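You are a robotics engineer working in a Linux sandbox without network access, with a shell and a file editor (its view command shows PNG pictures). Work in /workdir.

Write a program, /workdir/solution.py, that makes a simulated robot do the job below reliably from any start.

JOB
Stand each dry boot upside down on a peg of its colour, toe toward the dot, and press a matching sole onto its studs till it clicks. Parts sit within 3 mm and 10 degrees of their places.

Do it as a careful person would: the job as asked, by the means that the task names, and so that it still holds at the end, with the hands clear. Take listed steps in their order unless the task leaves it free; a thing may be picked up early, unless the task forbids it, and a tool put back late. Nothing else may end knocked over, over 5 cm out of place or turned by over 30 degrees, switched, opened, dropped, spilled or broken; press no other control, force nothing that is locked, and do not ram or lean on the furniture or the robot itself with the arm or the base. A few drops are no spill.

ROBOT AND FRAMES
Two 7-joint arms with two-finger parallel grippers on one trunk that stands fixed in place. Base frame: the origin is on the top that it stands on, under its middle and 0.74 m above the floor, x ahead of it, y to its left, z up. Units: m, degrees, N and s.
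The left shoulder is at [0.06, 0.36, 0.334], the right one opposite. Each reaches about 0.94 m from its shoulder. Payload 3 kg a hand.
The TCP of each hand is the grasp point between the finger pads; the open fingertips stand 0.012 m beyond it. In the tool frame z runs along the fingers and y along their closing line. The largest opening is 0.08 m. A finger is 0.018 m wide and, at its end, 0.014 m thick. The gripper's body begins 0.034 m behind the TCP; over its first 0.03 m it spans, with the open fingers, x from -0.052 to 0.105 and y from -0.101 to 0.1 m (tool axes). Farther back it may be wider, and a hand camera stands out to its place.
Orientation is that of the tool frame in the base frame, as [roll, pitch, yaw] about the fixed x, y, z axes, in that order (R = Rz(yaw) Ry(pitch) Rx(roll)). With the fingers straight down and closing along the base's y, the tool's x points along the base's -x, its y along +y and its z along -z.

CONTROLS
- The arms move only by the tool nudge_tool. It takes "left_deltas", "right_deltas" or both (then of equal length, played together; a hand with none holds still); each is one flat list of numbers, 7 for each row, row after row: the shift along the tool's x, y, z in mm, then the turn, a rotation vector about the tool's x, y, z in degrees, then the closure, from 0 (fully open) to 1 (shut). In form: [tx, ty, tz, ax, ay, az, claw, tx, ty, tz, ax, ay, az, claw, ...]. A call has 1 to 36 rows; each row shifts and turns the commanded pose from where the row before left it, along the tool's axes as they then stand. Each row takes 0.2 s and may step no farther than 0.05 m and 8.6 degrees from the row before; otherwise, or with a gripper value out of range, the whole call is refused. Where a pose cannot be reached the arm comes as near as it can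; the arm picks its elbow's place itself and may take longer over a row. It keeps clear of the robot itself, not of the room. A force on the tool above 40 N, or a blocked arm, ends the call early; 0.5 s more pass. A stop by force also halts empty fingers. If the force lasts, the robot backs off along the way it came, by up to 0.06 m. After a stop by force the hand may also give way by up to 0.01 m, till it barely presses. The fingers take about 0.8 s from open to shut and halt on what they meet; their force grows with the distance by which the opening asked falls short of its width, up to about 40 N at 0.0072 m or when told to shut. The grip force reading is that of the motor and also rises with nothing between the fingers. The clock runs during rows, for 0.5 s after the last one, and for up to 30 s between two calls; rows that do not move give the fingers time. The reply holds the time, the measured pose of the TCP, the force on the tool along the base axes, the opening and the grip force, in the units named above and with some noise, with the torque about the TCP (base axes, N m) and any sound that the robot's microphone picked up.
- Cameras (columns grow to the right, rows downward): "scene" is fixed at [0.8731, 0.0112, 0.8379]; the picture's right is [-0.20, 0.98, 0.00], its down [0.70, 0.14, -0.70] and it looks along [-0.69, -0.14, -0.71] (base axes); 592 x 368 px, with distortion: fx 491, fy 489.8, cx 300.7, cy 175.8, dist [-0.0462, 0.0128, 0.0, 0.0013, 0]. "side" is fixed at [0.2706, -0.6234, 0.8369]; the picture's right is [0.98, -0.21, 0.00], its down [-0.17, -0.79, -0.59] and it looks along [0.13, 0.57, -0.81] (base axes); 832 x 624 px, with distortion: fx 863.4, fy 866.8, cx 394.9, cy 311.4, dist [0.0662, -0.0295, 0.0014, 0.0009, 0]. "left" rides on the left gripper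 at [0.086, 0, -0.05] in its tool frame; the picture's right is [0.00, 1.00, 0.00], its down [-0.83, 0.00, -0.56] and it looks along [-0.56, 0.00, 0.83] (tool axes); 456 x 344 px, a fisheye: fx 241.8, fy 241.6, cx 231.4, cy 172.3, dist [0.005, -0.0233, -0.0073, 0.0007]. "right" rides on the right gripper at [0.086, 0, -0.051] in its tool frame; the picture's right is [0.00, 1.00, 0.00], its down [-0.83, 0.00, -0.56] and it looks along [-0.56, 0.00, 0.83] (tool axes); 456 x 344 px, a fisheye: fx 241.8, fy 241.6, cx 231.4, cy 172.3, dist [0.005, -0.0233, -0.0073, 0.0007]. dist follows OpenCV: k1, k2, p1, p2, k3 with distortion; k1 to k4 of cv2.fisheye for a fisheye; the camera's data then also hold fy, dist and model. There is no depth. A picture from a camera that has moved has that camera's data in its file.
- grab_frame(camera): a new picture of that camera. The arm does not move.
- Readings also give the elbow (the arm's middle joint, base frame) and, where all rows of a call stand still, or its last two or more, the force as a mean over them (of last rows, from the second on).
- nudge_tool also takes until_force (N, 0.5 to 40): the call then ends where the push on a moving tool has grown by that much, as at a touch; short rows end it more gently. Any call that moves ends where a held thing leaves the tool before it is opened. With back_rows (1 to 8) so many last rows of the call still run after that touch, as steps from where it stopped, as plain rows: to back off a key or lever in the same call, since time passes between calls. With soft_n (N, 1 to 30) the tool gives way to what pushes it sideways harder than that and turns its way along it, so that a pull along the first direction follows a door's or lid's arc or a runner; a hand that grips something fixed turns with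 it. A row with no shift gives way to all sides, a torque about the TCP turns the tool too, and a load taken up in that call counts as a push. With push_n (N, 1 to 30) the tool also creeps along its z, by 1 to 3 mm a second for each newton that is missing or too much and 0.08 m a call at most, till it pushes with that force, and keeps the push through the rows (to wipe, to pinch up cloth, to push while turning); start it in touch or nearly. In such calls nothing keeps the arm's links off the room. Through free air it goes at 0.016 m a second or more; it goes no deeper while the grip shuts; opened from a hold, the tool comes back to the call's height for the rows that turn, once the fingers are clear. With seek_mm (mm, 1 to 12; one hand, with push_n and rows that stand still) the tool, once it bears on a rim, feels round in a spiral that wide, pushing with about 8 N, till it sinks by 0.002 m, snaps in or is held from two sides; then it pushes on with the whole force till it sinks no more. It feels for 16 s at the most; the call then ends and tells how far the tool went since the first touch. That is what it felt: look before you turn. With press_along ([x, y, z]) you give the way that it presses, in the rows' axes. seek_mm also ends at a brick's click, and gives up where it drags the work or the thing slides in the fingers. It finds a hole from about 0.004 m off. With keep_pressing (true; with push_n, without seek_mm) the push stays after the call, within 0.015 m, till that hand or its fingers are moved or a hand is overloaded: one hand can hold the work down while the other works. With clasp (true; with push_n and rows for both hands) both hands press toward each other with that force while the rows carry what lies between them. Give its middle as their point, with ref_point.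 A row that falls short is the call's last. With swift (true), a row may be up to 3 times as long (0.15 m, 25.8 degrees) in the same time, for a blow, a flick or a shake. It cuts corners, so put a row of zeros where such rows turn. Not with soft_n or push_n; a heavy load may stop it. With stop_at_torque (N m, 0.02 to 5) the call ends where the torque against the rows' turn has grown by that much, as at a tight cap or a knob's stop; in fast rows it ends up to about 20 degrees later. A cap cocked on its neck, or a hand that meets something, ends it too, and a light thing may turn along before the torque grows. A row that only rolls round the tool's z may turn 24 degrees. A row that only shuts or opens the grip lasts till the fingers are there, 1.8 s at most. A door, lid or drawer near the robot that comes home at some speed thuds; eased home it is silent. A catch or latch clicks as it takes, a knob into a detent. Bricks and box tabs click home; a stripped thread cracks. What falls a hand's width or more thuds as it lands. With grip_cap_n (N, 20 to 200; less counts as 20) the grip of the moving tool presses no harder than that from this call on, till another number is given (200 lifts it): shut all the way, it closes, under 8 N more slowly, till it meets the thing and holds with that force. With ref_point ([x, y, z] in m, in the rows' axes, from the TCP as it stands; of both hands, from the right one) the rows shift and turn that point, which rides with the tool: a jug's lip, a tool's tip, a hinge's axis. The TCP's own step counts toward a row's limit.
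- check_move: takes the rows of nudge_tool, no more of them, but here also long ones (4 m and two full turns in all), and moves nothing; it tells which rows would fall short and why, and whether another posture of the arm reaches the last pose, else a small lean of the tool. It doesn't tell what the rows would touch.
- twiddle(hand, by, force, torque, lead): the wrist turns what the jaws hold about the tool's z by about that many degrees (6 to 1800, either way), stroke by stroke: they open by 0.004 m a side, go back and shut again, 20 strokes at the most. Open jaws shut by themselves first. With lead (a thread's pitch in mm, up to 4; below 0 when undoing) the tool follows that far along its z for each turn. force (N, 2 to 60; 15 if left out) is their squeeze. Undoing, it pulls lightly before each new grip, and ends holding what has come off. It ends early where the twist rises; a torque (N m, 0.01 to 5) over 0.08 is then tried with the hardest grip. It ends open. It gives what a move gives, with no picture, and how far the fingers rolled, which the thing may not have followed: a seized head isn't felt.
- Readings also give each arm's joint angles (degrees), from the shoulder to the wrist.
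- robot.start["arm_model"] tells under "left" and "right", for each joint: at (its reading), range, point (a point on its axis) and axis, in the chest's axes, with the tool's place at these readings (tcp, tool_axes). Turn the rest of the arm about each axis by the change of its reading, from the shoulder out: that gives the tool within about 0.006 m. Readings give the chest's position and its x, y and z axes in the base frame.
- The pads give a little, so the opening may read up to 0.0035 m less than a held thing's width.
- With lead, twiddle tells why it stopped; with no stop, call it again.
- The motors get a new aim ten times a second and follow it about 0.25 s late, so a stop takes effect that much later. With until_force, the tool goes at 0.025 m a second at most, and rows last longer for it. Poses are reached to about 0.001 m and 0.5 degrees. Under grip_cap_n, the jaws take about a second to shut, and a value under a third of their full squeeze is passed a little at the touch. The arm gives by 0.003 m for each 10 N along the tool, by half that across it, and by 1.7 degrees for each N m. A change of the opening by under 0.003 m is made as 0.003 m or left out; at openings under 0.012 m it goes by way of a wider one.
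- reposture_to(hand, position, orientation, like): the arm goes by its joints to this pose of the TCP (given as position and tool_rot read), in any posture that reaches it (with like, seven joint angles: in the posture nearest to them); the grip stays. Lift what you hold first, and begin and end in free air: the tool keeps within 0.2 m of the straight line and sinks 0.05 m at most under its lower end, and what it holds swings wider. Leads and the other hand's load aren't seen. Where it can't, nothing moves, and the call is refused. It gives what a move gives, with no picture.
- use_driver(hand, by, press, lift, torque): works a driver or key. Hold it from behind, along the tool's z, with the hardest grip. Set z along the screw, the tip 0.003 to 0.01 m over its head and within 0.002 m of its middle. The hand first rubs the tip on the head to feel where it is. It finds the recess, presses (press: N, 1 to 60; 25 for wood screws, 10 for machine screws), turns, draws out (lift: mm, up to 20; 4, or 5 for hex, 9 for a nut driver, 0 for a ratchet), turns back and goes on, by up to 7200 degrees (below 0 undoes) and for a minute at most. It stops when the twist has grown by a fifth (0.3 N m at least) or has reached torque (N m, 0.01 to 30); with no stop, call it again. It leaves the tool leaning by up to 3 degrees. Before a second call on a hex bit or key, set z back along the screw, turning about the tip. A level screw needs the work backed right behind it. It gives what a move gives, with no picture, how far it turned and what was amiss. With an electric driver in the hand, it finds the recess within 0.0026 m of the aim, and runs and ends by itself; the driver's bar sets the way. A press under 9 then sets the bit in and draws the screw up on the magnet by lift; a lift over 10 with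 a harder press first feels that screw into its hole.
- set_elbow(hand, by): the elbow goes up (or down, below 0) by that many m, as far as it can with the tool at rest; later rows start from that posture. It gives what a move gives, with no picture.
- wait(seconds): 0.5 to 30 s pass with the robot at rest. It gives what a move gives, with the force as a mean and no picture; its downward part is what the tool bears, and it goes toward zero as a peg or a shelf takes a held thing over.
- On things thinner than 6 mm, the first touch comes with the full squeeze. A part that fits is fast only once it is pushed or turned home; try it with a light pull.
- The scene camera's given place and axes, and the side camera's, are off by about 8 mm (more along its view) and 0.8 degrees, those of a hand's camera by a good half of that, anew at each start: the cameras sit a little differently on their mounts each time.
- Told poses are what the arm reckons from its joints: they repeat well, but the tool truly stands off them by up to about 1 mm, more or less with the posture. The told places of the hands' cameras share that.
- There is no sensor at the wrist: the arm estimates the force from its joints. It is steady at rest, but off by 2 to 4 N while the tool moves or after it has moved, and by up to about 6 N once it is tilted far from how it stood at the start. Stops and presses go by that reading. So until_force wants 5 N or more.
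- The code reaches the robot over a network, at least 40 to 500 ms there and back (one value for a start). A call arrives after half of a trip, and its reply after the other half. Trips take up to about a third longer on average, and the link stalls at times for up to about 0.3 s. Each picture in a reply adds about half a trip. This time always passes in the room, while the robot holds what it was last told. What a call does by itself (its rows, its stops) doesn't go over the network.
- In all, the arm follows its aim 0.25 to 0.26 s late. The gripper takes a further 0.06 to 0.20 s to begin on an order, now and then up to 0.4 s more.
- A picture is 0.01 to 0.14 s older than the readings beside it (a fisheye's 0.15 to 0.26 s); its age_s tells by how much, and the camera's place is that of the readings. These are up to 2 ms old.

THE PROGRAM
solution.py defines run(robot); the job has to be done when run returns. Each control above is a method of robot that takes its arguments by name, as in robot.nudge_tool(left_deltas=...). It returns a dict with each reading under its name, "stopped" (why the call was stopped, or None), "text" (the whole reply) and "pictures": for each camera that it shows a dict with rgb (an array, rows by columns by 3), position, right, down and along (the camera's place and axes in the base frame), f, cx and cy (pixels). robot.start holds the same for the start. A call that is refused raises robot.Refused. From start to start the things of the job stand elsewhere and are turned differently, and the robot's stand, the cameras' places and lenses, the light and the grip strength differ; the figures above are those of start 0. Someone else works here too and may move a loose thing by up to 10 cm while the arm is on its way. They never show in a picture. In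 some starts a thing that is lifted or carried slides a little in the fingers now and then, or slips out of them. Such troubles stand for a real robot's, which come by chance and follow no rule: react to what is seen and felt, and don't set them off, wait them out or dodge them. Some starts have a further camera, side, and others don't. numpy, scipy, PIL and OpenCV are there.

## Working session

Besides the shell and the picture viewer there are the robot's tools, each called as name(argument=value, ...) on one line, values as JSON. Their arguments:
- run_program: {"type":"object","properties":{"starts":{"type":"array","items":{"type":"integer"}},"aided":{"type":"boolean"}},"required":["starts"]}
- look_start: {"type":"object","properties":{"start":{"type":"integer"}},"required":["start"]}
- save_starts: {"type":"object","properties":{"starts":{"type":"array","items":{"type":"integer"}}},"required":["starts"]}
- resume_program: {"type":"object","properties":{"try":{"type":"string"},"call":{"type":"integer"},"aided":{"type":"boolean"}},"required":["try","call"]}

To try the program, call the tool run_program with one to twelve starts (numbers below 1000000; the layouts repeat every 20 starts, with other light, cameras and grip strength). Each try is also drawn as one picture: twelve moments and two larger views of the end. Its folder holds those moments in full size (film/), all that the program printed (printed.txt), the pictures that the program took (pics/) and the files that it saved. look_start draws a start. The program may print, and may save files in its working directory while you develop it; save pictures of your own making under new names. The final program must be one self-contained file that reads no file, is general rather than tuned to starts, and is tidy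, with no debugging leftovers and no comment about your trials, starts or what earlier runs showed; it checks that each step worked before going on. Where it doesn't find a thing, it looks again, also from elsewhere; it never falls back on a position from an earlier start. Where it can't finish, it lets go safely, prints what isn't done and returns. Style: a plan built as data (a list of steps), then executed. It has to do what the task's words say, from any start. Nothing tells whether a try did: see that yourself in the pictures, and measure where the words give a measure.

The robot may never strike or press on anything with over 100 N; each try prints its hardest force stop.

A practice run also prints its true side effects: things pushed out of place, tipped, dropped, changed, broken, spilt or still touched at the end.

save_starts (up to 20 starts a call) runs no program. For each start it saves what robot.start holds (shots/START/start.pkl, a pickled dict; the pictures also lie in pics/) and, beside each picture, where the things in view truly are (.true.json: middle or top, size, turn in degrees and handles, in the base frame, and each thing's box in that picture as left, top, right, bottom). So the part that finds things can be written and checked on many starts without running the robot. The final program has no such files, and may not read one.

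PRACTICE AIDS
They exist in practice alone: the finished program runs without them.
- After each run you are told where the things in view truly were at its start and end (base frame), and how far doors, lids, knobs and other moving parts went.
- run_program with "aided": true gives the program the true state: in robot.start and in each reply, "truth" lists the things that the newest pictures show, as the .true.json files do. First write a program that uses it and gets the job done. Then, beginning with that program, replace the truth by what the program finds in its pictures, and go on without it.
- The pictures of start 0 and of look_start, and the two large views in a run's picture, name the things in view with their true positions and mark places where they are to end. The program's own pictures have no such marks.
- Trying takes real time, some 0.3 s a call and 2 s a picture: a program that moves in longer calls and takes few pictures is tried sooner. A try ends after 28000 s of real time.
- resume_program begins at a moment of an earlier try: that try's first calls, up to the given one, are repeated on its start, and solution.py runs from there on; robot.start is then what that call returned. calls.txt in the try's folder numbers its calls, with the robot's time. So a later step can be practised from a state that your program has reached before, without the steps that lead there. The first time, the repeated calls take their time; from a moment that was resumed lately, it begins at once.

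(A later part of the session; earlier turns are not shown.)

```bash
cd /workdir; ls dev runs; wc -l dev/p*.py; cat dev/build.sh; cat dev/p1_geom.py dev/p2_arm.py
```

```text
dev:
a1.py
a2.py
a3.py
a4.py
a5.py
a6.py
a7.py
a8.py
build.sh
c1.py
c2.py
c3.py
c4.py
c5.py
c6.py
cal10.pkl
cal5.pkl
corr3.npy
corr5.pkl
data.py
devrun.py
e1.py
e2.py
e3.py
e4.py
e5.py
e6.py
f1.py
f2.py
f3.py
fake.py
lib0.py
lib1.py
lib2.py
m5.py
mont.py
old_p3.py
old_p4.py
p10_job.py
p1_geom.py
p2_arm.py
p3_see.py
p4_fit.py
p5_room.py
p6_hand.py
p7_find.py
p8_parts.py
p9_grip.py
pose_black0.pkl
pose_black1.pkl
pose_blue0.pkl
pose_blue1.pkl
pose_brown0.pkl
pose_brown1.pkl
pose_pink0.pkl
pose_pink1.pkl
shapes.pkl
spy.py
t1.py
vis0.py
z1.py

runs:
002_start1
003_start0
004_start5
005_start5
006_start5
007_start5
008_start5
009_start5
010_start0
010_start1
010_start10
010_start13
010_start16
010_start7
  402 dev/p10_job.py
  103 dev/p1_geom.py
  111 dev/p2_arm.py
  138 dev/p3_see.py
  145 dev/p4_fit.py
  198 dev/p5_room.py
  198 dev/p6_hand.py
  140 dev/p7_find.py
  103 dev/p8_parts.py
  169 dev/p9_grip.py
 1707 total
cd /workdir/dev; cat p1_geom.py p2_arm.py p3_see.py p4_fit.py p5_room.py p6_hand.py p7_find.py p8_parts.py p9_grip.py p10_job.py spy.py devrun.py > ../solution.py; python3 -m pyflakes ../solution.py 2>/dev/null; python3 -c "exec(open('/workdir/solution.py').read())"
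import collections
import functools
import itertools
import math

import cv2
import numpy as np
from scipy.ndimage import convolve1d, gaussian_filter1d
from scipy.optimize import least_squares
from scipy.spatial.distance import cdist
from scipy.spatial.transform import Rotation

X, Y, Z = np.eye(3)
DOWN = np.diag([-1.0, 1.0, -1.0])
HANDS = ("left", "right")


def unit(v):
    return v / (np.linalg.norm(v, axis=-1, keepdims=True) + 1e-12)


def turn(axis, degrees):
    """Rotation matrix (or a stack of them) about one axis."""
    return Rotation.from_rotvec(np.radians(degrees)[..., None] * np.asarray(axis)).as_matrix()


def frame(rot=None, pos=None):
    pose = np.eye(4)
    if rot is not None:
        pose[:3, :3] = rot
    if pos is not None:
        pose[:3, 3] = pos
    return pose


def inverse(pose):
    return frame(pose[:3, :3].T, -pose[:3, :3].T @ pose[:3, 3])


def carry(pose, points):
    return np.asarray(points) @ pose[:3, :3].T + pose[:3, 3]


def shifted(pose, by):
    return frame(pos=by) @ pose


def backed(pose, distance):
    """The pose drawn back along its own z."""
    return pose @ frame(pos=-distance * Z)


def twist(six):
    return frame(Rotation.from_rotvec(six[3:]).as_matrix(), six[:3])


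def untwist(pose):
    return np.r_[pose[:3, 3], Rotation.from_matrix(pose[:3, :3]).as_rotvec()]


def gap(a, b):
    """Distance (m) and angle (degrees) between two poses."""
    six = untwist(inverse(a) @ b)
    return np.linalg.norm(six[:3]), math.degrees(np.linalg.norm(six[3:]))


def heading(v):
    return math.degrees(math.atan2(v[1], v[0]))


def between(a, b, share):
    """The pose that lies a share of the way from a to b."""
    return a @ twist(share * untwist(inverse(a) @ b))


def balls(a, b, radius, count):
    """A capsule as a row of balls: x, y, z, radius."""
    return np.c_[np.linspace(a, b, count), np.full(count, radius)]


def carry_balls(poses, outline):
    """Balls as they lie at a pose, or at each of a stack of poses."""
    places = outline[:, :3] @ np.swapaxes(poses[..., :3, :3], -1, -2) + poses[..., None, :3, 3]
    return np.concatenate([places, np.broadcast_to(outline[:, 3:], places.shape[:-1] + (1,))], -1)


def ball_distance(points, outline):
    if not len(outline):
        return np.ones(points.shape[:-1])
    return (cdist(points.reshape(-1, 3), outline[:, :3]) - outline[:, 3]).min(1).reshape(points.shape[:-1])


def box_distance(points, middle, half):
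    q = np.abs(points - middle) - half
    return np.linalg.norm(np.maximum(q, 0), axis=-1) + np.minimum(q.max(axis=-1), 0)


def rod_distance(points, a, b, radius):
    a, b = np.asarray(a), np.asarray(b)
    s = np.clip((points - a) @ (b - a) / ((b - a) @ (b - a)), 0, 1)
    return np.linalg.norm(points - a - s[..., None] * (b - a), axis=-1) - radius


# ---------------------------------------------------------------- the arms

CAMERA_IN_TOOL = np.array([0.086, 0.0, -0.05])
HAND_BALLS = np.vstack([
    balls([0, -0.083, -0.053], [0, 0.083, -0.053], 0.022, 9),
    balls([0, -0.078, -0.075], [0, 0.078, -0.075], 0.027, 7),
    balls([0, 0, -0.100], [0, 0, -0.150], 0.046, 3),
    balls([-0.034, 0, -0.052], [-0.034, 0, -0.070], 0.024, 2),
    balls([0.030, 0, -0.098], [0.072, 0, -0.074], 0.010, 3),
    balls([-0.046, -0.046, -0.124], [-0.046, 0.046, -0.124], 0.026, 2),
    balls([0, -0.086, -0.106], [0, 0.086, -0.106], 0.017, 2),
    [[0.096, 0, -0.063, 0.021]]])


def finger_balls(opening):
    tip = [(x, y, z, 0.002) for x in (-0.007, 0, 0.007) for y in (0.002, 0.012) for z in (0.010, 0.003, -0.004)]
    finger = np.array(tip + [(0, 0.011, -0.013, 0.009), (0, 0.018, -0.024, 0.010)]) + [0, opening / 2, 0, 0]
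    return np.vstack([finger, finger * [1, -1, 1, 1]])


def angle_about(axis, a, b):
    """The turn about axis (degrees) that takes a toward b."""
    a = a - (a @ axis)[..., None] * axis
    b = b - (b @ axis)[..., None] * axis
    return np.degrees(np.arctan2(np.cross(a, b) @ axis, np.sum(a * b, -1)))


def two_turns(first, second, a, b, branch):
    """Angles such that turn(first) @ turn(second) @ a = b, for two square axes."""
    along_first, along_second = b @ first, a @ second
    rest = np.sum(b * b, -1) - along_first ** 2 - along_second ** 2
    middle = (along_first[..., None] * first + along_second[..., None] * second
              + (branch * np.sqrt(np.maximum(rest, 0)))[..., None] * np.cross(first, second))
    return angle_about(first, middle, b), angle_about(second, a, middle), rest > 0


class Arm:
    """Kinematics and outline of one arm, from the model that the robot gives."""

    def __init__(self, model, chest):
        self.at = np.array(model["at"])
        self.low, self.high = np.array(model["range"]).T
        self.point = carry(chest, model["point"])
        self.axis = unit(np.array(model["axis"]) @ chest[:3, :3].T)
        axes = Rotation.from_matrix(np.array(model["tool_axes"]).T).as_matrix()
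        self.tool = chest @ frame(axes, model["tcp"])
        self.shoulder, upper, elbow, self.wrist = self.point[1], self.point[2], self.point[3], self.point[4]
        forearm = self.axis[4] * np.sign(self.axis[4] @ (self.wrist - elbow))
        across, flange = -np.sign(self.shoulder[1]) * self.axis[5], self.point[6]
        back = -self.tool[:3, 2]
        self.links = [
            (1, balls(self.shoulder - 0.065 * self.axis[1], self.shoulder + 0.065 * self.axis[1], 0.062, 3)),
            (2, balls(0.7 * self.shoulder + 0.3 * upper, 0.2 * self.shoulder + 0.8 * upper, 0.062, 4)),
            (3, balls(elbow - 0.055 * self.axis[3], elbow + 0.055 * self.axis[3], 0.058, 3)),
            (4, balls(self.wrist - 0.31 * forearm, self.wrist - 0.20 * forearm, 0.060, 3)),
            (4, balls(self.wrist - 0.17 * forearm + 0.05 * across, self.wrist - 0.05 * forearm + 0.085 * across, 0.038, 3)),
            (5, balls(self.wrist - 0.005 * across, self.wrist + 0.08 * across, 0.052, 3)),
            (5, balls(flange + 0.09 * back, flange + 0.145 * back, 0.048, 2))]
        foot = self.shoulder * [1, 1, 0]
        self.column = np.vstack([balls(foot + 0.13 * Z, foot + 0.28 * Z, 0.060, 5),
                                 balls(foot + 0.03 * Z, foot + 0.03 * Z - 0.07 * X, 0.080, 3),
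                                 balls(foot + 0.08 * Z, foot + 0.07 * Z - 0.04 * X, 0.066, 2)])

    def joint(self, index, degrees):
        rot = turn(self.axis[index], degrees)
        pose = np.tile(np.eye(4), rot.shape[:-2] + (1, 1))
        pose[..., :3, :3] = rot
        pose[..., :3, 3] = self.point[index] - rot @ self.point[index]
        return pose

    def chain(self, joints):
        return list(itertools.accumulate(
            (self.joint(i, joints[..., i] - self.at[i]) for i in range(7)), np.matmul))

    def reach(self, joints):
        return self.chain(joints)[-1] @ self.tool

    def outline(self, joints):
        """Balls round the links, for each of a stack of postures."""
        chain = self.chain(joints)
        return np.concatenate([carry_balls(chain[index], part) for index, part in self.links], -2)

    def postures(self, pose, step=4.0):
        """All joint angles that reach a pose, sampled along the last joint."""
        last = np.arange(self.low[6], self.high[6], step) - self.at[6]
        rest = pose @ inverse(self.tool) @ self.joint(6, -last)
        wrist = rest[:, :3, :3] @ self.wrist + rest[:, :3, 3]
        a, b = self.wrist - self.point[3], self.shoulder - self.point[3]
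        cosine = (a @ a + b @ b - np.sum((wrist - self.shoulder) ** 2, 1)) / (2 * np.linalg.norm(a) * np.linalg.norm(b))
        bend = angle_about(self.axis[3], a, b) - np.degrees(np.arccos(np.clip(cosine, -1, 1)))
        seen_from_hand = np.einsum("nji,nj->ni", rest[:, :3, :3], self.shoulder - wrist)
        seen_from_forearm = turn(self.axis[3], -bend) @ b - a
        found = []
        for wrist_branch, shoulder_branch in itertools.product((1, -1), repeat=2):
            j5, j6, ok = two_turns(self.axis[4], self.axis[5], seen_from_hand, seen_from_forearm, wrist_branch)
            lower = turn(self.axis[3], bend) @ turn(self.axis[4], j5) @ turn(self.axis[5], j6)
            upper = rest[:, :3, :3] @ lower.transpose(0, 2, 1)
            j1, j2, _ = two_turns(self.axis[0], self.axis[1], np.broadcast_to(self.axis[2], wrist.shape),
                                  upper @ self.axis[2], shoulder_branch)
            roll = (turn(self.axis[0], j1) @ turn(self.axis[1], j2)).transpose(0, 2, 1) @ upper
            j3 = angle_about(self.axis[2], self.axis[1], roll @ self.axis[1])
            found.append(np.c_[j1, j2, j3, bend, j5, j6, last][ok & (np.abs(cosine) < 1)])
        middle = (self.low + self.high) / 2
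        joints = (np.vstack(found) + self.at - middle + 180) % 360 - 180 + middle
        return joints[self.slack(joints) > 0]

    def slack(self, joints):
        """Degrees to the nearest joint limit."""
        return np.minimum(joints - self.low, self.high - joints).min(-1)
```

```bash
cd /workdir; cat dev/p3_see.py dev/p4_fit.py
```

```text
# ---------------------------------------------------------------- pictures


class Camera:
    """Where a hand's camera sits in the tool's frame, and the tint that the grey mat has in it."""

    def __init__(self, mount):
        self.mount, self.told_mount, self.white = mount, mount, np.zeros(2, np.float32)


def sample(image, pixels):
    """The image's values at a table of pixels; nought outside it."""
    pixels = np.asarray(pixels, np.float32)
    return cv2.remap(image, pixels[..., 0], pixels[..., 1], cv2.INTER_LINEAR)


def ramp(value, low, high):
    return np.clip((value - low) / (high - low), 0, 1)


class View:
    """One picture of a hand camera, placed by the tool's pose and the camera's mount."""

    def __init__(self, picture, tool, opening, camera):
        self.rgb = picture["rgb"].astype(np.float32)
        self.focal = np.array([picture["f"], picture["fy"]])
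        self.middle = np.array([picture["cx"], picture["cy"]])
        self.lens = np.r_[np.array(picture["dist"])[::-1], 1.0]
        self.tool, self.opening, self.camera = tool, opening, camera
        logs = np.log(cv2.GaussianBlur(self.rgb, (0, 0), 0.8) + 4)
        self.raw_tint, self.light = logs[..., ::2] - logs[..., 1:2], logs.mean(-1)

    @property
    def axes(self):
        return self.tool[:3, :3] @ self.camera.mount[:3, :3]

    @property
    def eye(self):
        return carry(self.tool, self.camera.mount[:3, 3])

    @property
    def tint(self):
        """Log red over green and log blue over green, against the mat's."""
        return self.raw_tint - self.camera.white

    def pixel_size(self, point):
        return np.linalg.norm(point - self.eye) / self.focal[0]

    def project(self, points):
        q = (np.asarray(points) - self.eye) @ self.axes
        radius = np.hypot(q[..., 0], q[..., 1]) + 1e-12
        angle = np.minimum(np.arctan2(radius, q[..., 2]), 1.35)
        return q[..., :2] * (angle * np.polyval(self.lens, angle ** 2) / radius)[..., None] * self.focal + self.middle

    def rays(self, pixels):
        m = (np.asarray(pixels) - self.middle) / self.focal
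        bent = np.linalg.norm(m, axis=-1) + 1e-12
        angle = bent
        for _ in range(10):
            angle = np.minimum(bent / np.polyval(self.lens, angle ** 2), 1.35)
        return np.concatenate([m * (np.sin(angle) / bent)[..., None], np.cos(angle)[..., None]], -1) @ self.axes.T

    def on_level(self, pixels, z):
        rays = self.rays(pixels)
        return self.eye + rays * ((z - self.eye[2]) / np.minimum(rays[..., 2], -1e-3))[..., None]

    def free(self):
        """Where the picture shows the room, and not the fingers or the lens's rim."""
        rows, columns = self.rgb.shape[:2]
        v, u = np.mgrid[:rows, :columns]
        mask = (np.hypot(u - self.middle[0], v - self.middle[1]) < 0.98 * self.focal[0]).astype(np.uint8)
        mask[:2], mask[:, :2], mask[:, -2:], mask[int(0.92 * rows):] = 0, 0, 0, 0
        pieces = [[(0, 0.012), (0.014, 0.012), (0, -0.007), (0.014, -0.007)],
                  [(0.004, -0.005), (0.014, -0.003), (0.012, -0.021), (0.026, -0.021)],
                  [(0.010, -0.019), (0.027, -0.019), (0, -0.04), (0.027, -0.04)]]
        for side, piece in itertools.product((-1, 1), pieces):
            corners = [(x, side * (self.opening / 2 + y), z) for y, z in piece for x in (-0.0105, 0.0105)]
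            hull = cv2.convexHull(np.round(self.project(carry(self.tool, corners))).astype(np.int32))
            cv2.fillConvexPoly(mask, hull, 0)
        return cv2.erode(mask, np.ones((5, 5), np.uint8))

    def sees(self, points):
        return sample(self.free, self.project(points).reshape(1, -1, 2))[0] > 0

    def likeness(self, colour, dark=None):
        """From 0 to 1, how much each pixel has a colour; dark is the log brightness of black."""
        red, blue = np.moveaxis(self.tint, -1, 0)
        if colour == "blue":
            return ramp(-red, 0.03, 0.12) * ramp(blue, -0.14, -0.02)
        if colour == "pink":
            return ramp(red, 0.10, 0.28) * ramp(blue, -0.20, -0.02)
        if colour == "brown":
            return ramp(red, 0.16, 0.32) * ramp(red + blue, -0.07, 0.04) * ramp(-blue, 0.06, 0.20)
        if colour == "wood":
            return ramp(red, 0.12, 0.22) * ramp(-blue, 0.18, 0.28)
        if colour == "mark":
            return ramp(blue, -0.32, 0.0)
        if colour == "mat":
            return ramp(-np.abs(red), -0.08, -0.04) * ramp(-np.abs(blue), -0.12, -0.03)
        if dark is None:
            size = int(0.05 / self.pixel_size(self.on_level(self.middle, 0))) + 9
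            dark = cv2.morphologyEx(cv2.erode(self.light, np.ones((3, 3))), cv2.MORPH_CLOSE, np.ones((size, size))) - 0.45
        return (ramp(dark - self.light, -0.45, 0) * ramp(blue, -0.14, -0.02) * ramp(-red, -0.2, -0.1)
                * ramp(red, -0.09, -0.03) * (0.4 + 0.6 * ramp(red, -0.01, 0.04)))

    def edges(self, likeness, pixels, outward, reach):
        """Near each pixel, along outward: where a thing of the likeness ends, and whether that was seen well."""
        steps = np.arange(-reach - 4, reach + 4.1, 0.5)
        lines = pixels[:, None] + steps[:, None] * outward[:, None]
        like = sample(likeness.astype(np.float32), lines)
        colours = np.log(sample(self.rgb, lines) + 4)
        colours = colours - 0.6 * colours.mean(-1, keepdims=True)
        drop = convolve1d(like, np.r_[-np.ones(7), 0, np.ones(7)] / 7, axis=1)
        sharp = np.linalg.norm(gaussian_filter1d(colours, 1.8, axis=1, order=1), axis=-1)
        merit = np.maximum(drop, 0) * np.sqrt(sharp) * np.exp(-0.5 * (steps / (1.2 * reach)) ** 2) * (np.abs(steps) <= reach)
        best = merit.argmax(1)
        pixels = pixels + steps[best, None] * outward
        seen = (drop[np.arange(len(best)), best] > 0.12) & (np.abs(steps[best]) < reach)
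        lines = pixels[:, None] + np.linspace(-3, 3, 25)[:, None] * outward[:, None]
        colours = sample(self.rgb, lines)
        colours = colours - 0.6 * colours.mean(-1, keepdims=True)
        inside, outside = colours[:, :4].mean(1), colours[:, -4:].mean(1)
        contrast = np.linalg.norm(inside - outside, axis=1)
        share = np.einsum("nsc,nc->ns", colours - outside[:, None], inside - outside) / (contrast[:, None] ** 2 + 1e-6)
        pixels = pixels + (0.25 * ramp(share, 0.25, 0.75).sum(1) - 3.125)[:, None] * outward
        return pixels, seen & (contrast > 4) & (sample(self.free, lines).min(1) > 0)

    def disc_edges(self, likeness, centre, radius, reach):
        """Pixels on the rim of a level disc."""
        angles = np.linspace(0, 2 * np.pi, 28, endpoint=False)
        rim = self.project(centre + radius * np.c_[np.cos(angles), np.sin(angles), 0 * angles])
        outward = unit(np.roll(rim, 1, 0) - np.roll(rim, -1, 0))[:, ::-1] * [1, -1]
        outward *= np.sign(np.sum(outward * (rim - rim.mean(0))))
        pixels, seen = self.edges(likeness, rim, outward, max(2, round(reach / self.pixel_size(centre))))
        return pixels[seen]


# ---------------------------------------------------------------- the parts' shapes


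def boot_distance(points, shape):
    """Distance (m) to a boot: x toward the toe, z from the underside up the shaft's axis."""
    heel, toe, heel_long, toe_long, heel_wide, toe_wide, heel_high, toe_high, heel_z, toe_z, \
        ankle_long, rim_long, ankle_wide, rim_wide, height, blend = shape
    x, y, z = np.moveaxis(points * 1000, -1, 0)
    s = np.clip((x - heel) / (toe - heel), 0, 1)
    long, wide = heel_long + s * (toe_long - heel_long), heel_wide + s * (toe_wide - heel_wide)
    high = heel_high + s * (toe_high - heel_high)
    a, b, c = (x - heel - s * (toe - heel)) / long, y / wide, (z - heel_z - s * (toe_z - heel_z)) / high
    norm = np.sqrt(a * a + b * b + c * c) + 1e-9
    foot = (norm - 1) * norm / np.sqrt((a / long) ** 2 + (b / wide) ** 2 + (c / high) ** 2 + 1e-12)
    s = np.clip(2 * z / height - 1, 0, 1)
    long, wide = ankle_long + s * (rim_long - ankle_long), ankle_wide + s * (rim_wide - ankle_wide)
    norm = np.hypot(x / long, y / wide) + 1e-9
    shaft = np.maximum((norm - 1) * norm / (np.hypot(x / long ** 2, y / wide ** 2) + 1e-9), 0.2 * height - z)
    body = np.minimum(foot, shaft) - np.maximum(blend - np.abs(foot - shaft), 0) ** 2 / (4 * blend)
    return np.maximum(body, np.abs(z - height / 2) - height / 2) / 1000


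def sole_distance(points, shape):
    """Distance (m) to a sole: x toward the toe, z from the middle of its holed side to the tread."""
    length, heel_radius, toe_radius, thick, block_back, block_front, block_wide, height = shape
    x, y, z = np.moveaxis(points * 1000, -1, 0)
    heel, toe = heel_radius - length / 2, length / 2 - toe_radius
    s = np.clip((x - heel) / (toe - heel), 0, 1)
    rim = np.hypot(x - heel - s * (toe - heel), y) - heel_radius - s * (toe_radius - heel_radius)
    slab = np.maximum(rim, np.abs(z - thick / 2) - thick / 2)
    block = np.maximum(np.maximum(x - block_front, block_back - x), np.abs(y) - block_wide)
    return np.minimum(slab, np.maximum(block, np.maximum(z - height, 2 - z))) / 1000


def graze(distance, middle, eyes, rays):
    """For each ray in a part's frame: how near it comes to the surface, and where."""
    depth = np.sum((middle - eyes) * rays, 1)
    for span, count in ((0.026, 19), (0.003, 9), (0.0007, 5)):
        depths = depth[:, None] + np.linspace(-span, span, count)
        near = distance(eyes[:, None] + depths[..., None] * rays[:, None])
        depth = depths[np.arange(len(depth)), near.argmin(1)]
    return near.min(1), eyes + depth[:, None] * rays


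class Kind:
    """A sort of part: its colour, its shape, and the x of its two studs or holes."""

    def __init__(self, colour, distance, shape, width, joints):
        self.colour, self.width, self.joints = colour, width, np.array(joints)
        self.distance = functools.partial(distance, shape=shape)
        self.is_boot = distance is boot_distance
        self.name = colour + (" boot" if self.is_boot else " sole")
        grid = np.mgrid[-24:32:0.8, -14:14:0.8, -1:42:0.8].reshape(3, -1).T / 1000
        depth = self.distance(grid)
        self.middle = grid[depth < 0].mean(0)
        self.filling = np.random.default_rng(0).permutation(grid[(depth < -0.0005) & (depth > -0.002)])[:70]
        skin = grid[np.abs(depth) < 0.0006]
        skin = skin - self.distance(skin)[:, None] * self.normals(skin)
        radius = width / 2
        if self.is_boot:
            self.height, toe = shape[14] / 1000, (shape[1] + shape[3]) / 1000
            pieces = skin[:, 2] < 0.65 * width, skin[:, 0] < radius
            self.balls = np.vstack([balls(0.006 * Z, (self.height - 0.007) * Z, radius, 4),
                                    balls([radius / 2, 0, 0.006], [toe - radius, 0, 0.006], radius, 2)])
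            self.rests = turn(X, 90), turn(X, -90), turn(X, 180), turn(Y, -90)
        else:
            self.height, self.length = shape[7] / 1000, shape[0] / 1000
            end = self.length / 2 - 0.007
            pieces = skin[:, 2] < shape[3] / 1000 + 0.0001, skin[:, 0] < shape[5] / 1000
            self.balls = np.vstack([balls([-end, y, 0.0055], [end, y, 0.0055], 0.0055, 5)
                                    for y in (radius - 0.0055, 0.0055 - radius)])
            self.rests = np.eye(3), turn(X, 180) @ turn(Y, -6), turn(X, 90), turn(X, -90)
        ways = unit(np.random.default_rng(0).normal(size=(3, 400)).T)
        self.hulls = [skin[piece][np.unique((skin[piece] @ ways.T).argmax(0))] for piece in pieces]

    def normals(self, points):
        nudge = 2e-4 * np.eye(3)
        return unit(self.distance(points[:, None] + nudge) - self.distance(points[:, None] - nudge))

    def lowest(self, pose):
        return carry(pose, np.vstack(self.hulls))[:, 2].min()

    def silhouette(self, pose, view):
        mask = np.zeros(view.light.shape, np.uint8)
        for hull in self.hulls:
            corners = np.round(16 * view.project(carry(pose, hull))).astype(np.int32)
            cv2.fillConvexPoly(mask, cv2.convexHull(corners), 1, shift=4)
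        return mask


BLUE = Kind("blue", boot_distance, (-0.6, 17.6, 13.2, 11.6, 11.5, 11.5, 11.3, 11.2, 6.5, 5.4,
                                    10.9, 12.4, 11.0, 11.2, 39.7, 3.1), 0.022, (-0.0033, 0.0182))
PINK = Kind("pink", boot_distance, (0.0, 14.8, 11.3, 9.7, 9.5, 9.3, 9.5, 9.5, 4.9, 4.4,
                                    9.0, 10.3, 9.0, 9.5, 30.5, 3.8), 0.018, (-0.0027, 0.0151))
BLACK = Kind("black", sole_distance, (44.0, 11.5, 12.15, 7.1, -19.0, -8.0, 9.0, 10.4), 0.024, (-0.0117, 0.0097))
BROWN = Kind("brown", sole_distance, (36.6, 9.55, 10.1, 7.1, -15.7, -6.7, 7.4, 10.4), 0.020, (-0.0097, 0.0081))
KINDS = BLUE, PINK, BLACK, BROWN
BOOT_FOR = {"blue": BLUE, "pink": PINK}
SOLE_FOR = {"blue": BLACK, "pink": BROWN}


def edge_rays(kind, pose, views, reach):
    """Eyes and rays of the edges found near the outline that the part has at a pose, and how many were sought."""
    eyes, rays, sought = [np.zeros((0, 3))], [np.zeros((0, 3))], 0
    for view in views:
        mask = kind.silhouette(pose, view)
        inner = (mask * view.free) > 0
        if inner.sum() < 30:
            continue
        line = max(cv2.findContours(mask, cv2.RETR_EXTERNAL, cv2.CHAIN_APPROX_NONE)[0], key=len)[:, 0]
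        line = gaussian_filter1d(line.astype(float), 1.5, axis=0, mode="wrap")
        outward = unit(np.roll(line, -2, 0) - np.roll(line, 2, 0))[:, ::-1] * [-1, 1]
        every = 1 + len(line) // 130
        line, outward = line[::every], outward[::every]
        likeness = view.likeness(kind.colour, np.percentile(view.light[inner], 60))
        pixels, seen = view.edges(likeness, line, outward, max(2, round(reach / view.pixel_size(pose[:3, 3]))))
        rays.append(view.rays(pixels[seen]))
        eyes.append(np.tile(view.eye, (seen.sum(), 1)))
        sought += (sample(view.free, (line + 3 * outward)[None]) * sample(view.free, (line - 3 * outward)[None]) > 0).sum()
    return np.vstack(eyes), np.vstack(rays), sought


def fit(kind, prior, spread, views, reach=0.004):
    """The pose whose outline lies on the edges, and how well (0 to 1).

    spread is the prior's, in mm and degrees along and about the part's axes. Blur makes a part seem
    a little fatter or thinner, which is fitted along."""
    stiffness = np.diag(1 / np.r_[np.array(spread[:3]) / 1000, np.radians(spread[3:]), 0.0002] ** 2)
    pose, fatter = prior, 0.0
    for reach, scales in ((reach, (reach, reach / 2, 0.0015)), (0.0025, (0.0015, 0.001, 0.0007)), (0.0015, (0.0007, 0.0005, 0.0005))):
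        eyes, rays, sought = edge_rays(kind, pose, views, reach)
        if len(rays) < 12:
            return pose, 0.0
        for scale in scales:
            miss, points = graze(kind.distance, kind.middle, carry(inverse(pose), eyes), rays @ pose[:3, :3])
            miss, normals = miss - fatter, kind.normals(points)
            slope = -np.c_[normals, np.cross(points, normals), np.ones(len(miss))]
            weight = 1 / (1 + (miss / scale) ** 2) ** 2 / 0.0007 ** 2
            pull = slope.T @ (weight * miss) + stiffness @ np.r_[untwist(inverse(prior) @ pose), fatter]
            step = -np.linalg.solve(slope.T @ (weight[:, None] * slope) + stiffness, pull)
            pose, fatter = pose @ twist(step[:6]), fatter + step[6]
    grain = 0.0002 + 0.001 * np.linalg.norm(eyes - pose[:3, 3], axis=1)
    return pose, np.sum(1 / (1 + (miss / grain) ** 2)) / max(sought, len(miss))
```

```bash
cd /workdir; cat dev/p5_room.py dev/p6_hand.py
```

```text
# ---------------------------------------------------------------- the room and the way through it

MAT_TOP, BLOCK_TOP, PEG_TOP = 0.009, 0.034, 0.070
MAT_HALF, BLOCK_HALF = np.array([0.100, 0.250]), np.array([0.042, 0.092])
PEG_X, DOT_X, PEG_YS = -0.012, 0.020, (-0.066, -0.022, 0.022, 0.066)


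class Trouble(Exception):
    """A step did not work out."""


class NoWay(Trouble):
    """An arm could not be brought to a pose."""


class Part:
    """A boot or a sole: where it was last seen and how well, and the peg that it has gone to."""

    def __init__(self, kind, pose, quality=1.0):
        self.kind, self.pose, self.quality, self.peg = kind, pose, quality, None

    @property
    def middle(self):
        return carry(self.pose, self.kind.middle)


class Room:
    """The things on the table. The block's frame lies on its top, with x from the pegs toward the dots."""

    def __init__(self):
        self.mat, self.block, self.colours, self.parts = None, None, None, []

    def peg(self, index):
        """The frame at the foot of a peg."""
        return self.block @ frame(pos=[PEG_X, PEG_YS[index], 0])

    def loose(self, kind=None):
        return [part for part in self.parts if part.peg is None and kind in (None, part.kind)]

    def mounted(self, kind):
        """The parts of a kind that are in their places, by peg."""
        return {part.peg: part for part in self.parts if part.peg is not None and part.kind is kind}

    def move_block(self, block):
        for part in self.parts:
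            if part.peg is not None:
                part.pose = block @ inverse(self.block) @ part.pose
        self.block = block

    @staticmethod
    def outline(parts):
        return np.vstack([carry_balls(part.pose, part.kind.balls) for part in parts] + [np.zeros((0, 4))])

    def support(self, point):
        """The height of the flat top that lies under a point."""
        for pose, half in ((self.block, BLOCK_HALF), (self.mat, MAT_HALF)):
            if np.all(np.abs(carry(inverse(pose), point)[:2]) < half):
                return pose[2, 3]
        return 0.0

    def fixed_distance(self, points):
        near = [points[..., 2], points[..., 0] + 0.26,
                box_distance(points, [-0.1, -0.85, 0], [0.25, 0.3, 0.26]),
                np.maximum(np.hypot(points[..., 0], points[..., 1]) - 0.051, points[..., 2] - 0.08),
                box_distance(points, [-0.027, 0, 0.093], [0.104, 0.029, 0.014]),
                rod_distance(points, [-0.005, 0, 0.1], [-0.16, 0, 0.8], 0.027)]
        if self.block is None:
            return np.min(near + [points[..., 2] - 0.11], 0)
        on_block = carry(inverse(self.block), points)
        near += [box_distance(carry(inverse(self.mat), points), -0.02 * Z, np.r_[MAT_HALF + 0.001, 0.02]),
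                 box_distance(on_block, -0.02 * Z, np.r_[BLOCK_HALF + 0.001, 0.02])]
        near += [rod_distance(on_block, [PEG_X, y, 0], [PEG_X, y, PEG_TOP - BLOCK_TOP - 0.003], 0.005) for y in PEG_YS]
        return np.min(near, 0)

    def clearance(self, outline, skip=(), others=()):
        """For each stack of balls, its distance from the room, from the parts not skipped and from other balls."""
        things = np.vstack([self.outline([part for part in self.parts if part not in skip]), *others])
        points = outline[..., :3]
        return (np.minimum(self.fixed_distance(points), ball_distance(points, things)) - outline[..., 3]).min(-1)


def hand_outline(opening, load=None):
    """Balls round a hand in the tool's frame; load is a held part's kind and its pose in that frame."""
    held = [] if load is None else [carry_balls(load[1], load[0].balls)]
    return np.vstack([HAND_BALLS, finger_balls(opening)] + held)


BEST_MERIT, GOOD_MERIT = 265, 235


class Planner:
    """Postures and paths of one arm among the things of the room and the balls round the other arm."""

    def __init__(self, arm, room, outline, others, skip=()):
        self.arm, self.room, self.outline, self.others, self.skip = arm, room, outline, others, skip

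    def hand_clearance(self, poses):
        return self.room.clearance(carry_balls(poses, self.outline), self.skip, [self.others, self.arm.column])

    def link_clearance(self, joints):
        """How far the links are from the room, less a margin, and from the arm's own body."""
        links = self.arm.outline(joints)
        far = np.concatenate([links[:, 10:], carry_balls(self.arm.reach(joints), HAND_BALLS)], 1)
        own = np.linalg.norm(far[:, 3:, None, :3] - links[:, None, :7, :3], axis=-1) - far[:, 3:, None, 3] - links[:, None, :7, 3]
        column = ball_distance(links[:, 7:, :3], self.arm.column) - links[:, 7:, 3]
        outside = self.room.clearance(links[:, 3:], self.skip, [self.others]) - 0.008
        return outside, np.minimum(own.min((1, 2)), column.min(1))

    def postures(self, pose, near=None, pull=0.25):
        """The clear postures at a pose and their merits, best first."""
        joints = self.arm.postures(pose, 2.0)
        joints = joints[self.arm.slack(joints) > 4]
        if not len(joints):
            return joints, np.zeros(0)
        outside, own = self.link_clearance(joints)
        merit = (3 * np.minimum(self.arm.slack(joints), 16) + 1000 * np.minimum(outside, 0.04) + 1000 * np.minimum(own, 0.025)
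                 + 200 * self.arm.outline(joints)[:, 8, 2] - 0.3 * np.abs(joints[:, 2]) + 2 * np.minimum(np.abs(joints[:, 5]), 15))
        if near is not None:
            merit = merit - pull * np.abs(joints - near).max(1)
        order = [i for i in np.argsort(-merit) if min(outside[i], own[i]) > 0]
        return joints[order], merit[order]

    def follow(self, poses, near=None, pull=0.25):
        """Merit and joint angles for poses that the arm can go through one after the other, or None."""
        if self.hand_clearance(np.array(poses)).min() < 0:
            return None
        options = []
        for pose in poses:
            options.append(self.postures(pose, None if options else near, pull))
            if not len(options[-1][0]):
                return None
        best = None
        for first, merit in zip(*options[0]):
            chain = [first]
            for (joints, _), a, b in zip(options[1:], poses, poses[1:]):
                change = np.abs(joints - chain[-1]).max(1)
                distance, angle = gap(a, b)
                if change.min() > 8 + 400 * distance + 1.5 * angle:
                    break
                chain.append(joints[change.argmin()])
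            else:
                best = merit, chain
                break
        return best

    def route(self, start, goal):
        """Postures between which the joints can move evenly from start to goal, or None."""
        ends = np.array([start, goal])
        tips = self.arm.reach(ends)
        outside, own = self.link_clearance(ends)
        at_ends = np.minimum(outside, self.hand_clearance(tips))

        @functools.lru_cache(None)
        def clear(a, b):
            joints = np.linspace(a, b, 3 + int(np.abs(np.subtract(a, b)).max() / 3))
            poses = self.arm.reach(joints)
            away = cdist(poses[:, :3, 3], tips[:, :3, 3])
            wanted = np.minimum((np.minimum(0.6 * at_ends, at_ends - 0.001) + 0.1 * away).min(1), 0.025)
            outside, from_self = self.link_clearance(joints)
            return (np.all(np.minimum(outside, self.hand_clearance(poses)) > wanted)
                    and from_self.min() > min(own.min(), 0) - 0.002)

        def raised(joints, pose):
            found = [tuple(joints)]
            for lift in (0.08 * Z, 0.16 * Z, 0.12 * Z + 0.06 * X):
                options = self.postures(shifted(pose, lift), joints, pull=3)[0]
                found += [tuple(options[0])] if len(options) else []
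            return found

        def length(path):
            joints = np.array(path)
            return (np.linalg.norm(np.diff(joints[:, :6], axis=0), axis=1).sum()
                    + 200 * np.linalg.norm(np.diff(self.arm.reach(joints)[:, :3, 3], axis=0), axis=1).sum())

        if clear(tuple(start), tuple(goal)):
            return [goal]
        legs = [(a, b) for a in raised(start, tips[0]) if clear(tuple(start), a)
                for b in raised(goal, tips[1]) if clear(b, tuple(goal))]
        random = np.random.default_rng(0)
        paths = [[a, b] for a, b in legs]
        for _ in range(150):
            a, b = legs[random.integers(len(legs))] if legs else (tuple(start), tuple(goal))
            via = np.add(a, b) / 2 + random.normal(size=7) * [25, 25, 25, 25, 30, 35, 30]
            paths.append([a, tuple(np.clip(via, self.arm.low + 8, self.arm.high - 8)), b])
        for path in sorted([[tuple(start)] + path + [tuple(goal)] for path in paths], key=length):
            if all(clear(a, b) for a, b in zip(path, path[1:])):
                return [np.array(b) for a, b in zip(path, path[1:]) if a != b]
        return None

    def pieces(self, start, goal):
        """An even joint move cut into pieces along which the tool goes nearly straight."""
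        tips = self.arm.reach(np.linspace(start, goal, 12))[:, :3, 3]
        stray = rod_distance(tips, tips[0], tips[-1] + 1e-6, 0).max()
        if stray < 0.12 and tips[:, 2].min() > min(tips[0, 2], tips[-1, 2]) - 0.025:
            return [goal]
        return self.pieces(start, (start + goal) / 2) + self.pieces((start + goal) / 2, goal)


# ---------------------------------------------------------------- the hands

WIDEST = 0.08
PLAY = 0.005


class Hand:
    """One arm with its gripper and its camera."""

    def __init__(self, cell, name):
        self.cell, self.name, self.side = cell, name, 1 if name == "left" else -1
        start = cell.readings
        self.arm = Arm(start["arm_model"][name], frame(np.array(start["chest axes"]).T, start["chest position"]))
        picture = start["pictures"][name]
        axes = Rotation.from_matrix(np.c_[picture["right"], picture["down"], picture["along"]]).as_matrix()
        self.camera = Camera(inverse(self.pose) @ frame(axes, picture["position"]))
        self.closure = 1 - self.opening / WIDEST
        self.part, self.hold, self.grip_width = None, None, 0.0
        self.home = frame(turn(Z, 20 * self.side) @ DOWN, [0.44, 0.52 * self.side, 0.36])
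        self.home_joints = self.planner(others=np.zeros((0, 4))).postures(self.home)[0][0]

    def reading(self, what):
        return self.cell.readings[f"{self.name}_{what}"]

    @property
    def pose(self):
        return frame(Rotation.from_euler("xyz", self.reading("tool_rot"), degrees=True).as_matrix(), self.reading("position"))

    @property
    def joints(self):
        return np.array(self.reading("joint angles"))

    @property
    def opening(self):
        return self.reading("opening")

    @property
    def other(self):
        return next(hand for hand in self.cell.hands if hand is not self)

    def own_outline(self, opening=None):
        return hand_outline(opening or self.opening, self.part and (self.part.kind, self.hold))

    def outline(self, joints=None, own=None):
        """Balls round the whole arm, as it stands or in another posture."""
        pose = self.pose if joints is None else self.arm.reach(joints)
        return np.vstack([self.arm.column, self.arm.outline(self.joints if joints is None else joints),
                          carry_balls(pose, self.own_outline() if own is None else own)])

    def planner(self, own=None, others=None, skip=()):
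        return Planner(self.arm, self.cell.room, self.own_outline() if own is None else own,
                       self.other.outline() if others is None else others, skip)

    def planner_alone(self, own=None, skip=()):
        """A planner for the time when the other arm is parked."""
        return self.planner(own, self.other.outline(self.other.home_joints), skip)

    def order(self, rows, **options):
        """Play rows of shift (mm) and turn (degrees) at the present closure; tells why they stopped, if they did."""
        for first in range(0, len(rows), 36):
            deltas = [float(value) for row in rows[first:first + 36] for value in (*row, self.closure)]
            if self.cell.ask("nudge_tool", **{self.name + "_deltas": deltas}, **options):
                break
        return self.cell.readings["stopped"]

    def move(self, target, step=0.02, **options):
        """Go to a pose in a straight line."""
        distance, angle = gap(self.pose, target)
        count = max(1, math.ceil(distance / step), math.ceil(angle / 6))
        poses = [between(self.pose, target, share) for share in np.linspace(0, 1, count + 1)]
        rows = [untwist(inverse(a) @ b) * np.repeat([1000, 180 / math.pi], 3) for a, b in zip(poses, poses[1:])]
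        return self.order(rows + [np.zeros(6)], **options)

    def settle(self, target, within=0.0005, step=0.02):
        """Go to a pose through free air and work off what the joints fall short by."""
        for _ in range(5):
            if self.move(target, step):
                raise Trouble(f"the {self.name} arm was stopped on its way")
            distance, angle = gap(self.pose, target)
            if distance < within and angle < 0.5 + 300 * within:
                return
        if distance > within + 0.002:
            raise Trouble(f"the {self.name} arm does not get to its place")

    def go(self, target, joints=None, skip=()):
        """Go to a pose by the joints, on a way that keeps clear of everything."""
        planner = self.planner(skip=skip)
        if joints is None:
            found = planner.follow([target], self.joints)
            if found is None:
                raise NoWay(f"the {self.name} arm can't reach there")
            joints = found[1][0]
        for _ in range(3):
            route = planner.route(self.joints, joints)
            if route is None:
                break
            for leg in [piece for a, b in zip([self.joints] + route, route) for piece in planner.pieces(a, b)]:
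                pose = target if np.array_equal(leg, joints) else self.arm.reach(leg)
                if self.cell.ask("reposture_to", hand=self.name, position=pose[:3, 3].tolist(), like=leg.tolist(),
                                 orientation=Rotation.from_matrix(pose[:3, :3]).as_euler("xyz", degrees=True).tolist()):
                    raise Trouble(f"the {self.name} arm was stopped on its way")
                if np.abs(self.joints - leg).max() > 25:
                    break
            if gap(self.pose, target)[0] < 0.005 and gap(self.pose, target)[1] < 3:
                return
        raise NoWay(f"no clear way for the {self.name} arm")

    def open(self, width):
        self.closure = 1 - min(width, WIDEST) / WIDEST
        self.order([np.zeros(6)])

    def shut(self, force):
        self.closure = 1.0
        self.order([np.zeros(6)], grip_cap_n=force)

    def look(self):
        self.cell.ask("wait", seconds=0.5)
        picture = self.cell.robot.grab_frame(camera=self.name)["pictures"][self.name]
        return View(picture, self.pose, self.opening, self.camera)

    def best_view(self, poses, near=None):
        """Merit, pose and joint angles of the handiest of some poses, the earlier ones preferred; or None."""
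        planner, found = self.planner_alone(), []
        for rank, pose in enumerate(poses):
            reached = planner.hand_clearance(pose) > 0.01 and planner.follow([pose], *((self.joints, 0.25) if near is None else (near, 2)))
            if reached:
                found.append((reached[0] - 3 * rank, pose, reached[1][0]))
        return max(found, key=lambda option: option[0], default=None)

    def view(self, poses, near=None):
        """A list with a picture from one of the poses, or an empty list if none can be had."""
        found = self.best_view(poses, near)
        if found is None:
            return []
        self.other.park()
        try:
            self.go(*found[1:])
        except NoWay as trouble:
            print(f"a view was left out: {trouble}")
            return []
        return [self.look()]

    def park(self):
        if gap(self.pose, self.home)[0] > 0.01:
            self.go(self.home, self.home_joints)

    def take(self, part, width, force):
        """Shut on a part that lies between the fingers."""
        self.shut(force)
        if abs(self.opening - width) > 0.004:
            self.open(width + 2 * PLAY)
            raise Trouble(f"the fingers missed the {part.kind.name}")
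        self.part, self.hold, self.grip_width = part, inverse(self.pose) @ part.pose, self.opening
        if part in self.cell.room.parts:
            self.cell.room.parts.remove(part)

    def release(self, play=PLAY):
        """Open the fingers a little; the part that they held is returned with its pose."""
        part, self.part = self.part, None
        part.pose = self.pose @ self.hold
        self.open(self.grip_width + 2 * play)
        return part

    def check_grip(self):
        if self.part and self.opening < 0.6 * self.grip_width:
            part, self.part = self.part, None
            below = carry(self.pose @ self.hold, part.kind.middle) * [1, 1, 0]
            self.cell.room.parts.append(Part(part.kind, frame(part.kind.rests[0], below + (self.cell.room.support(below) + 0.005) * Z)))
            raise Trouble(f"the {part.kind.name} slipped out of the {self.name} hand")


def viewpoint(target, distance, azimuth, elevation):
    """The tool's pose that points its camera at a target."""
    rot = turn(Z, azimuth) @ turn(Y, elevation - 56) @ DOWN
    return frame(rot, target - rot @ (distance * np.array([-0.56, 0, 0.83]) + CAMERA_IN_TOOL))


class Cell:
    """The robot, its latest readings and what is known of the room."""

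    def __init__(self, robot):
        self.robot, self.readings, self.heard = robot, robot.start, []
        self.rounds = 0
        self.room = Room()
        self.hands = [Hand(self, name) for name in HANDS]

    def ask(self, control, **arguments):
        """Call a control; tells why it was stopped, if it was."""
        try:
            self.readings = getattr(self.robot, control)(**arguments)
        except self.robot.Refused as refusal:
            raise NoWay(f"{control} was refused: {refusal}") from refusal
        self.heard.append(str(self.readings.get("heard", "")))
        for hand in self.hands:
            hand.check_grip()
        return self.readings["stopped"]
```

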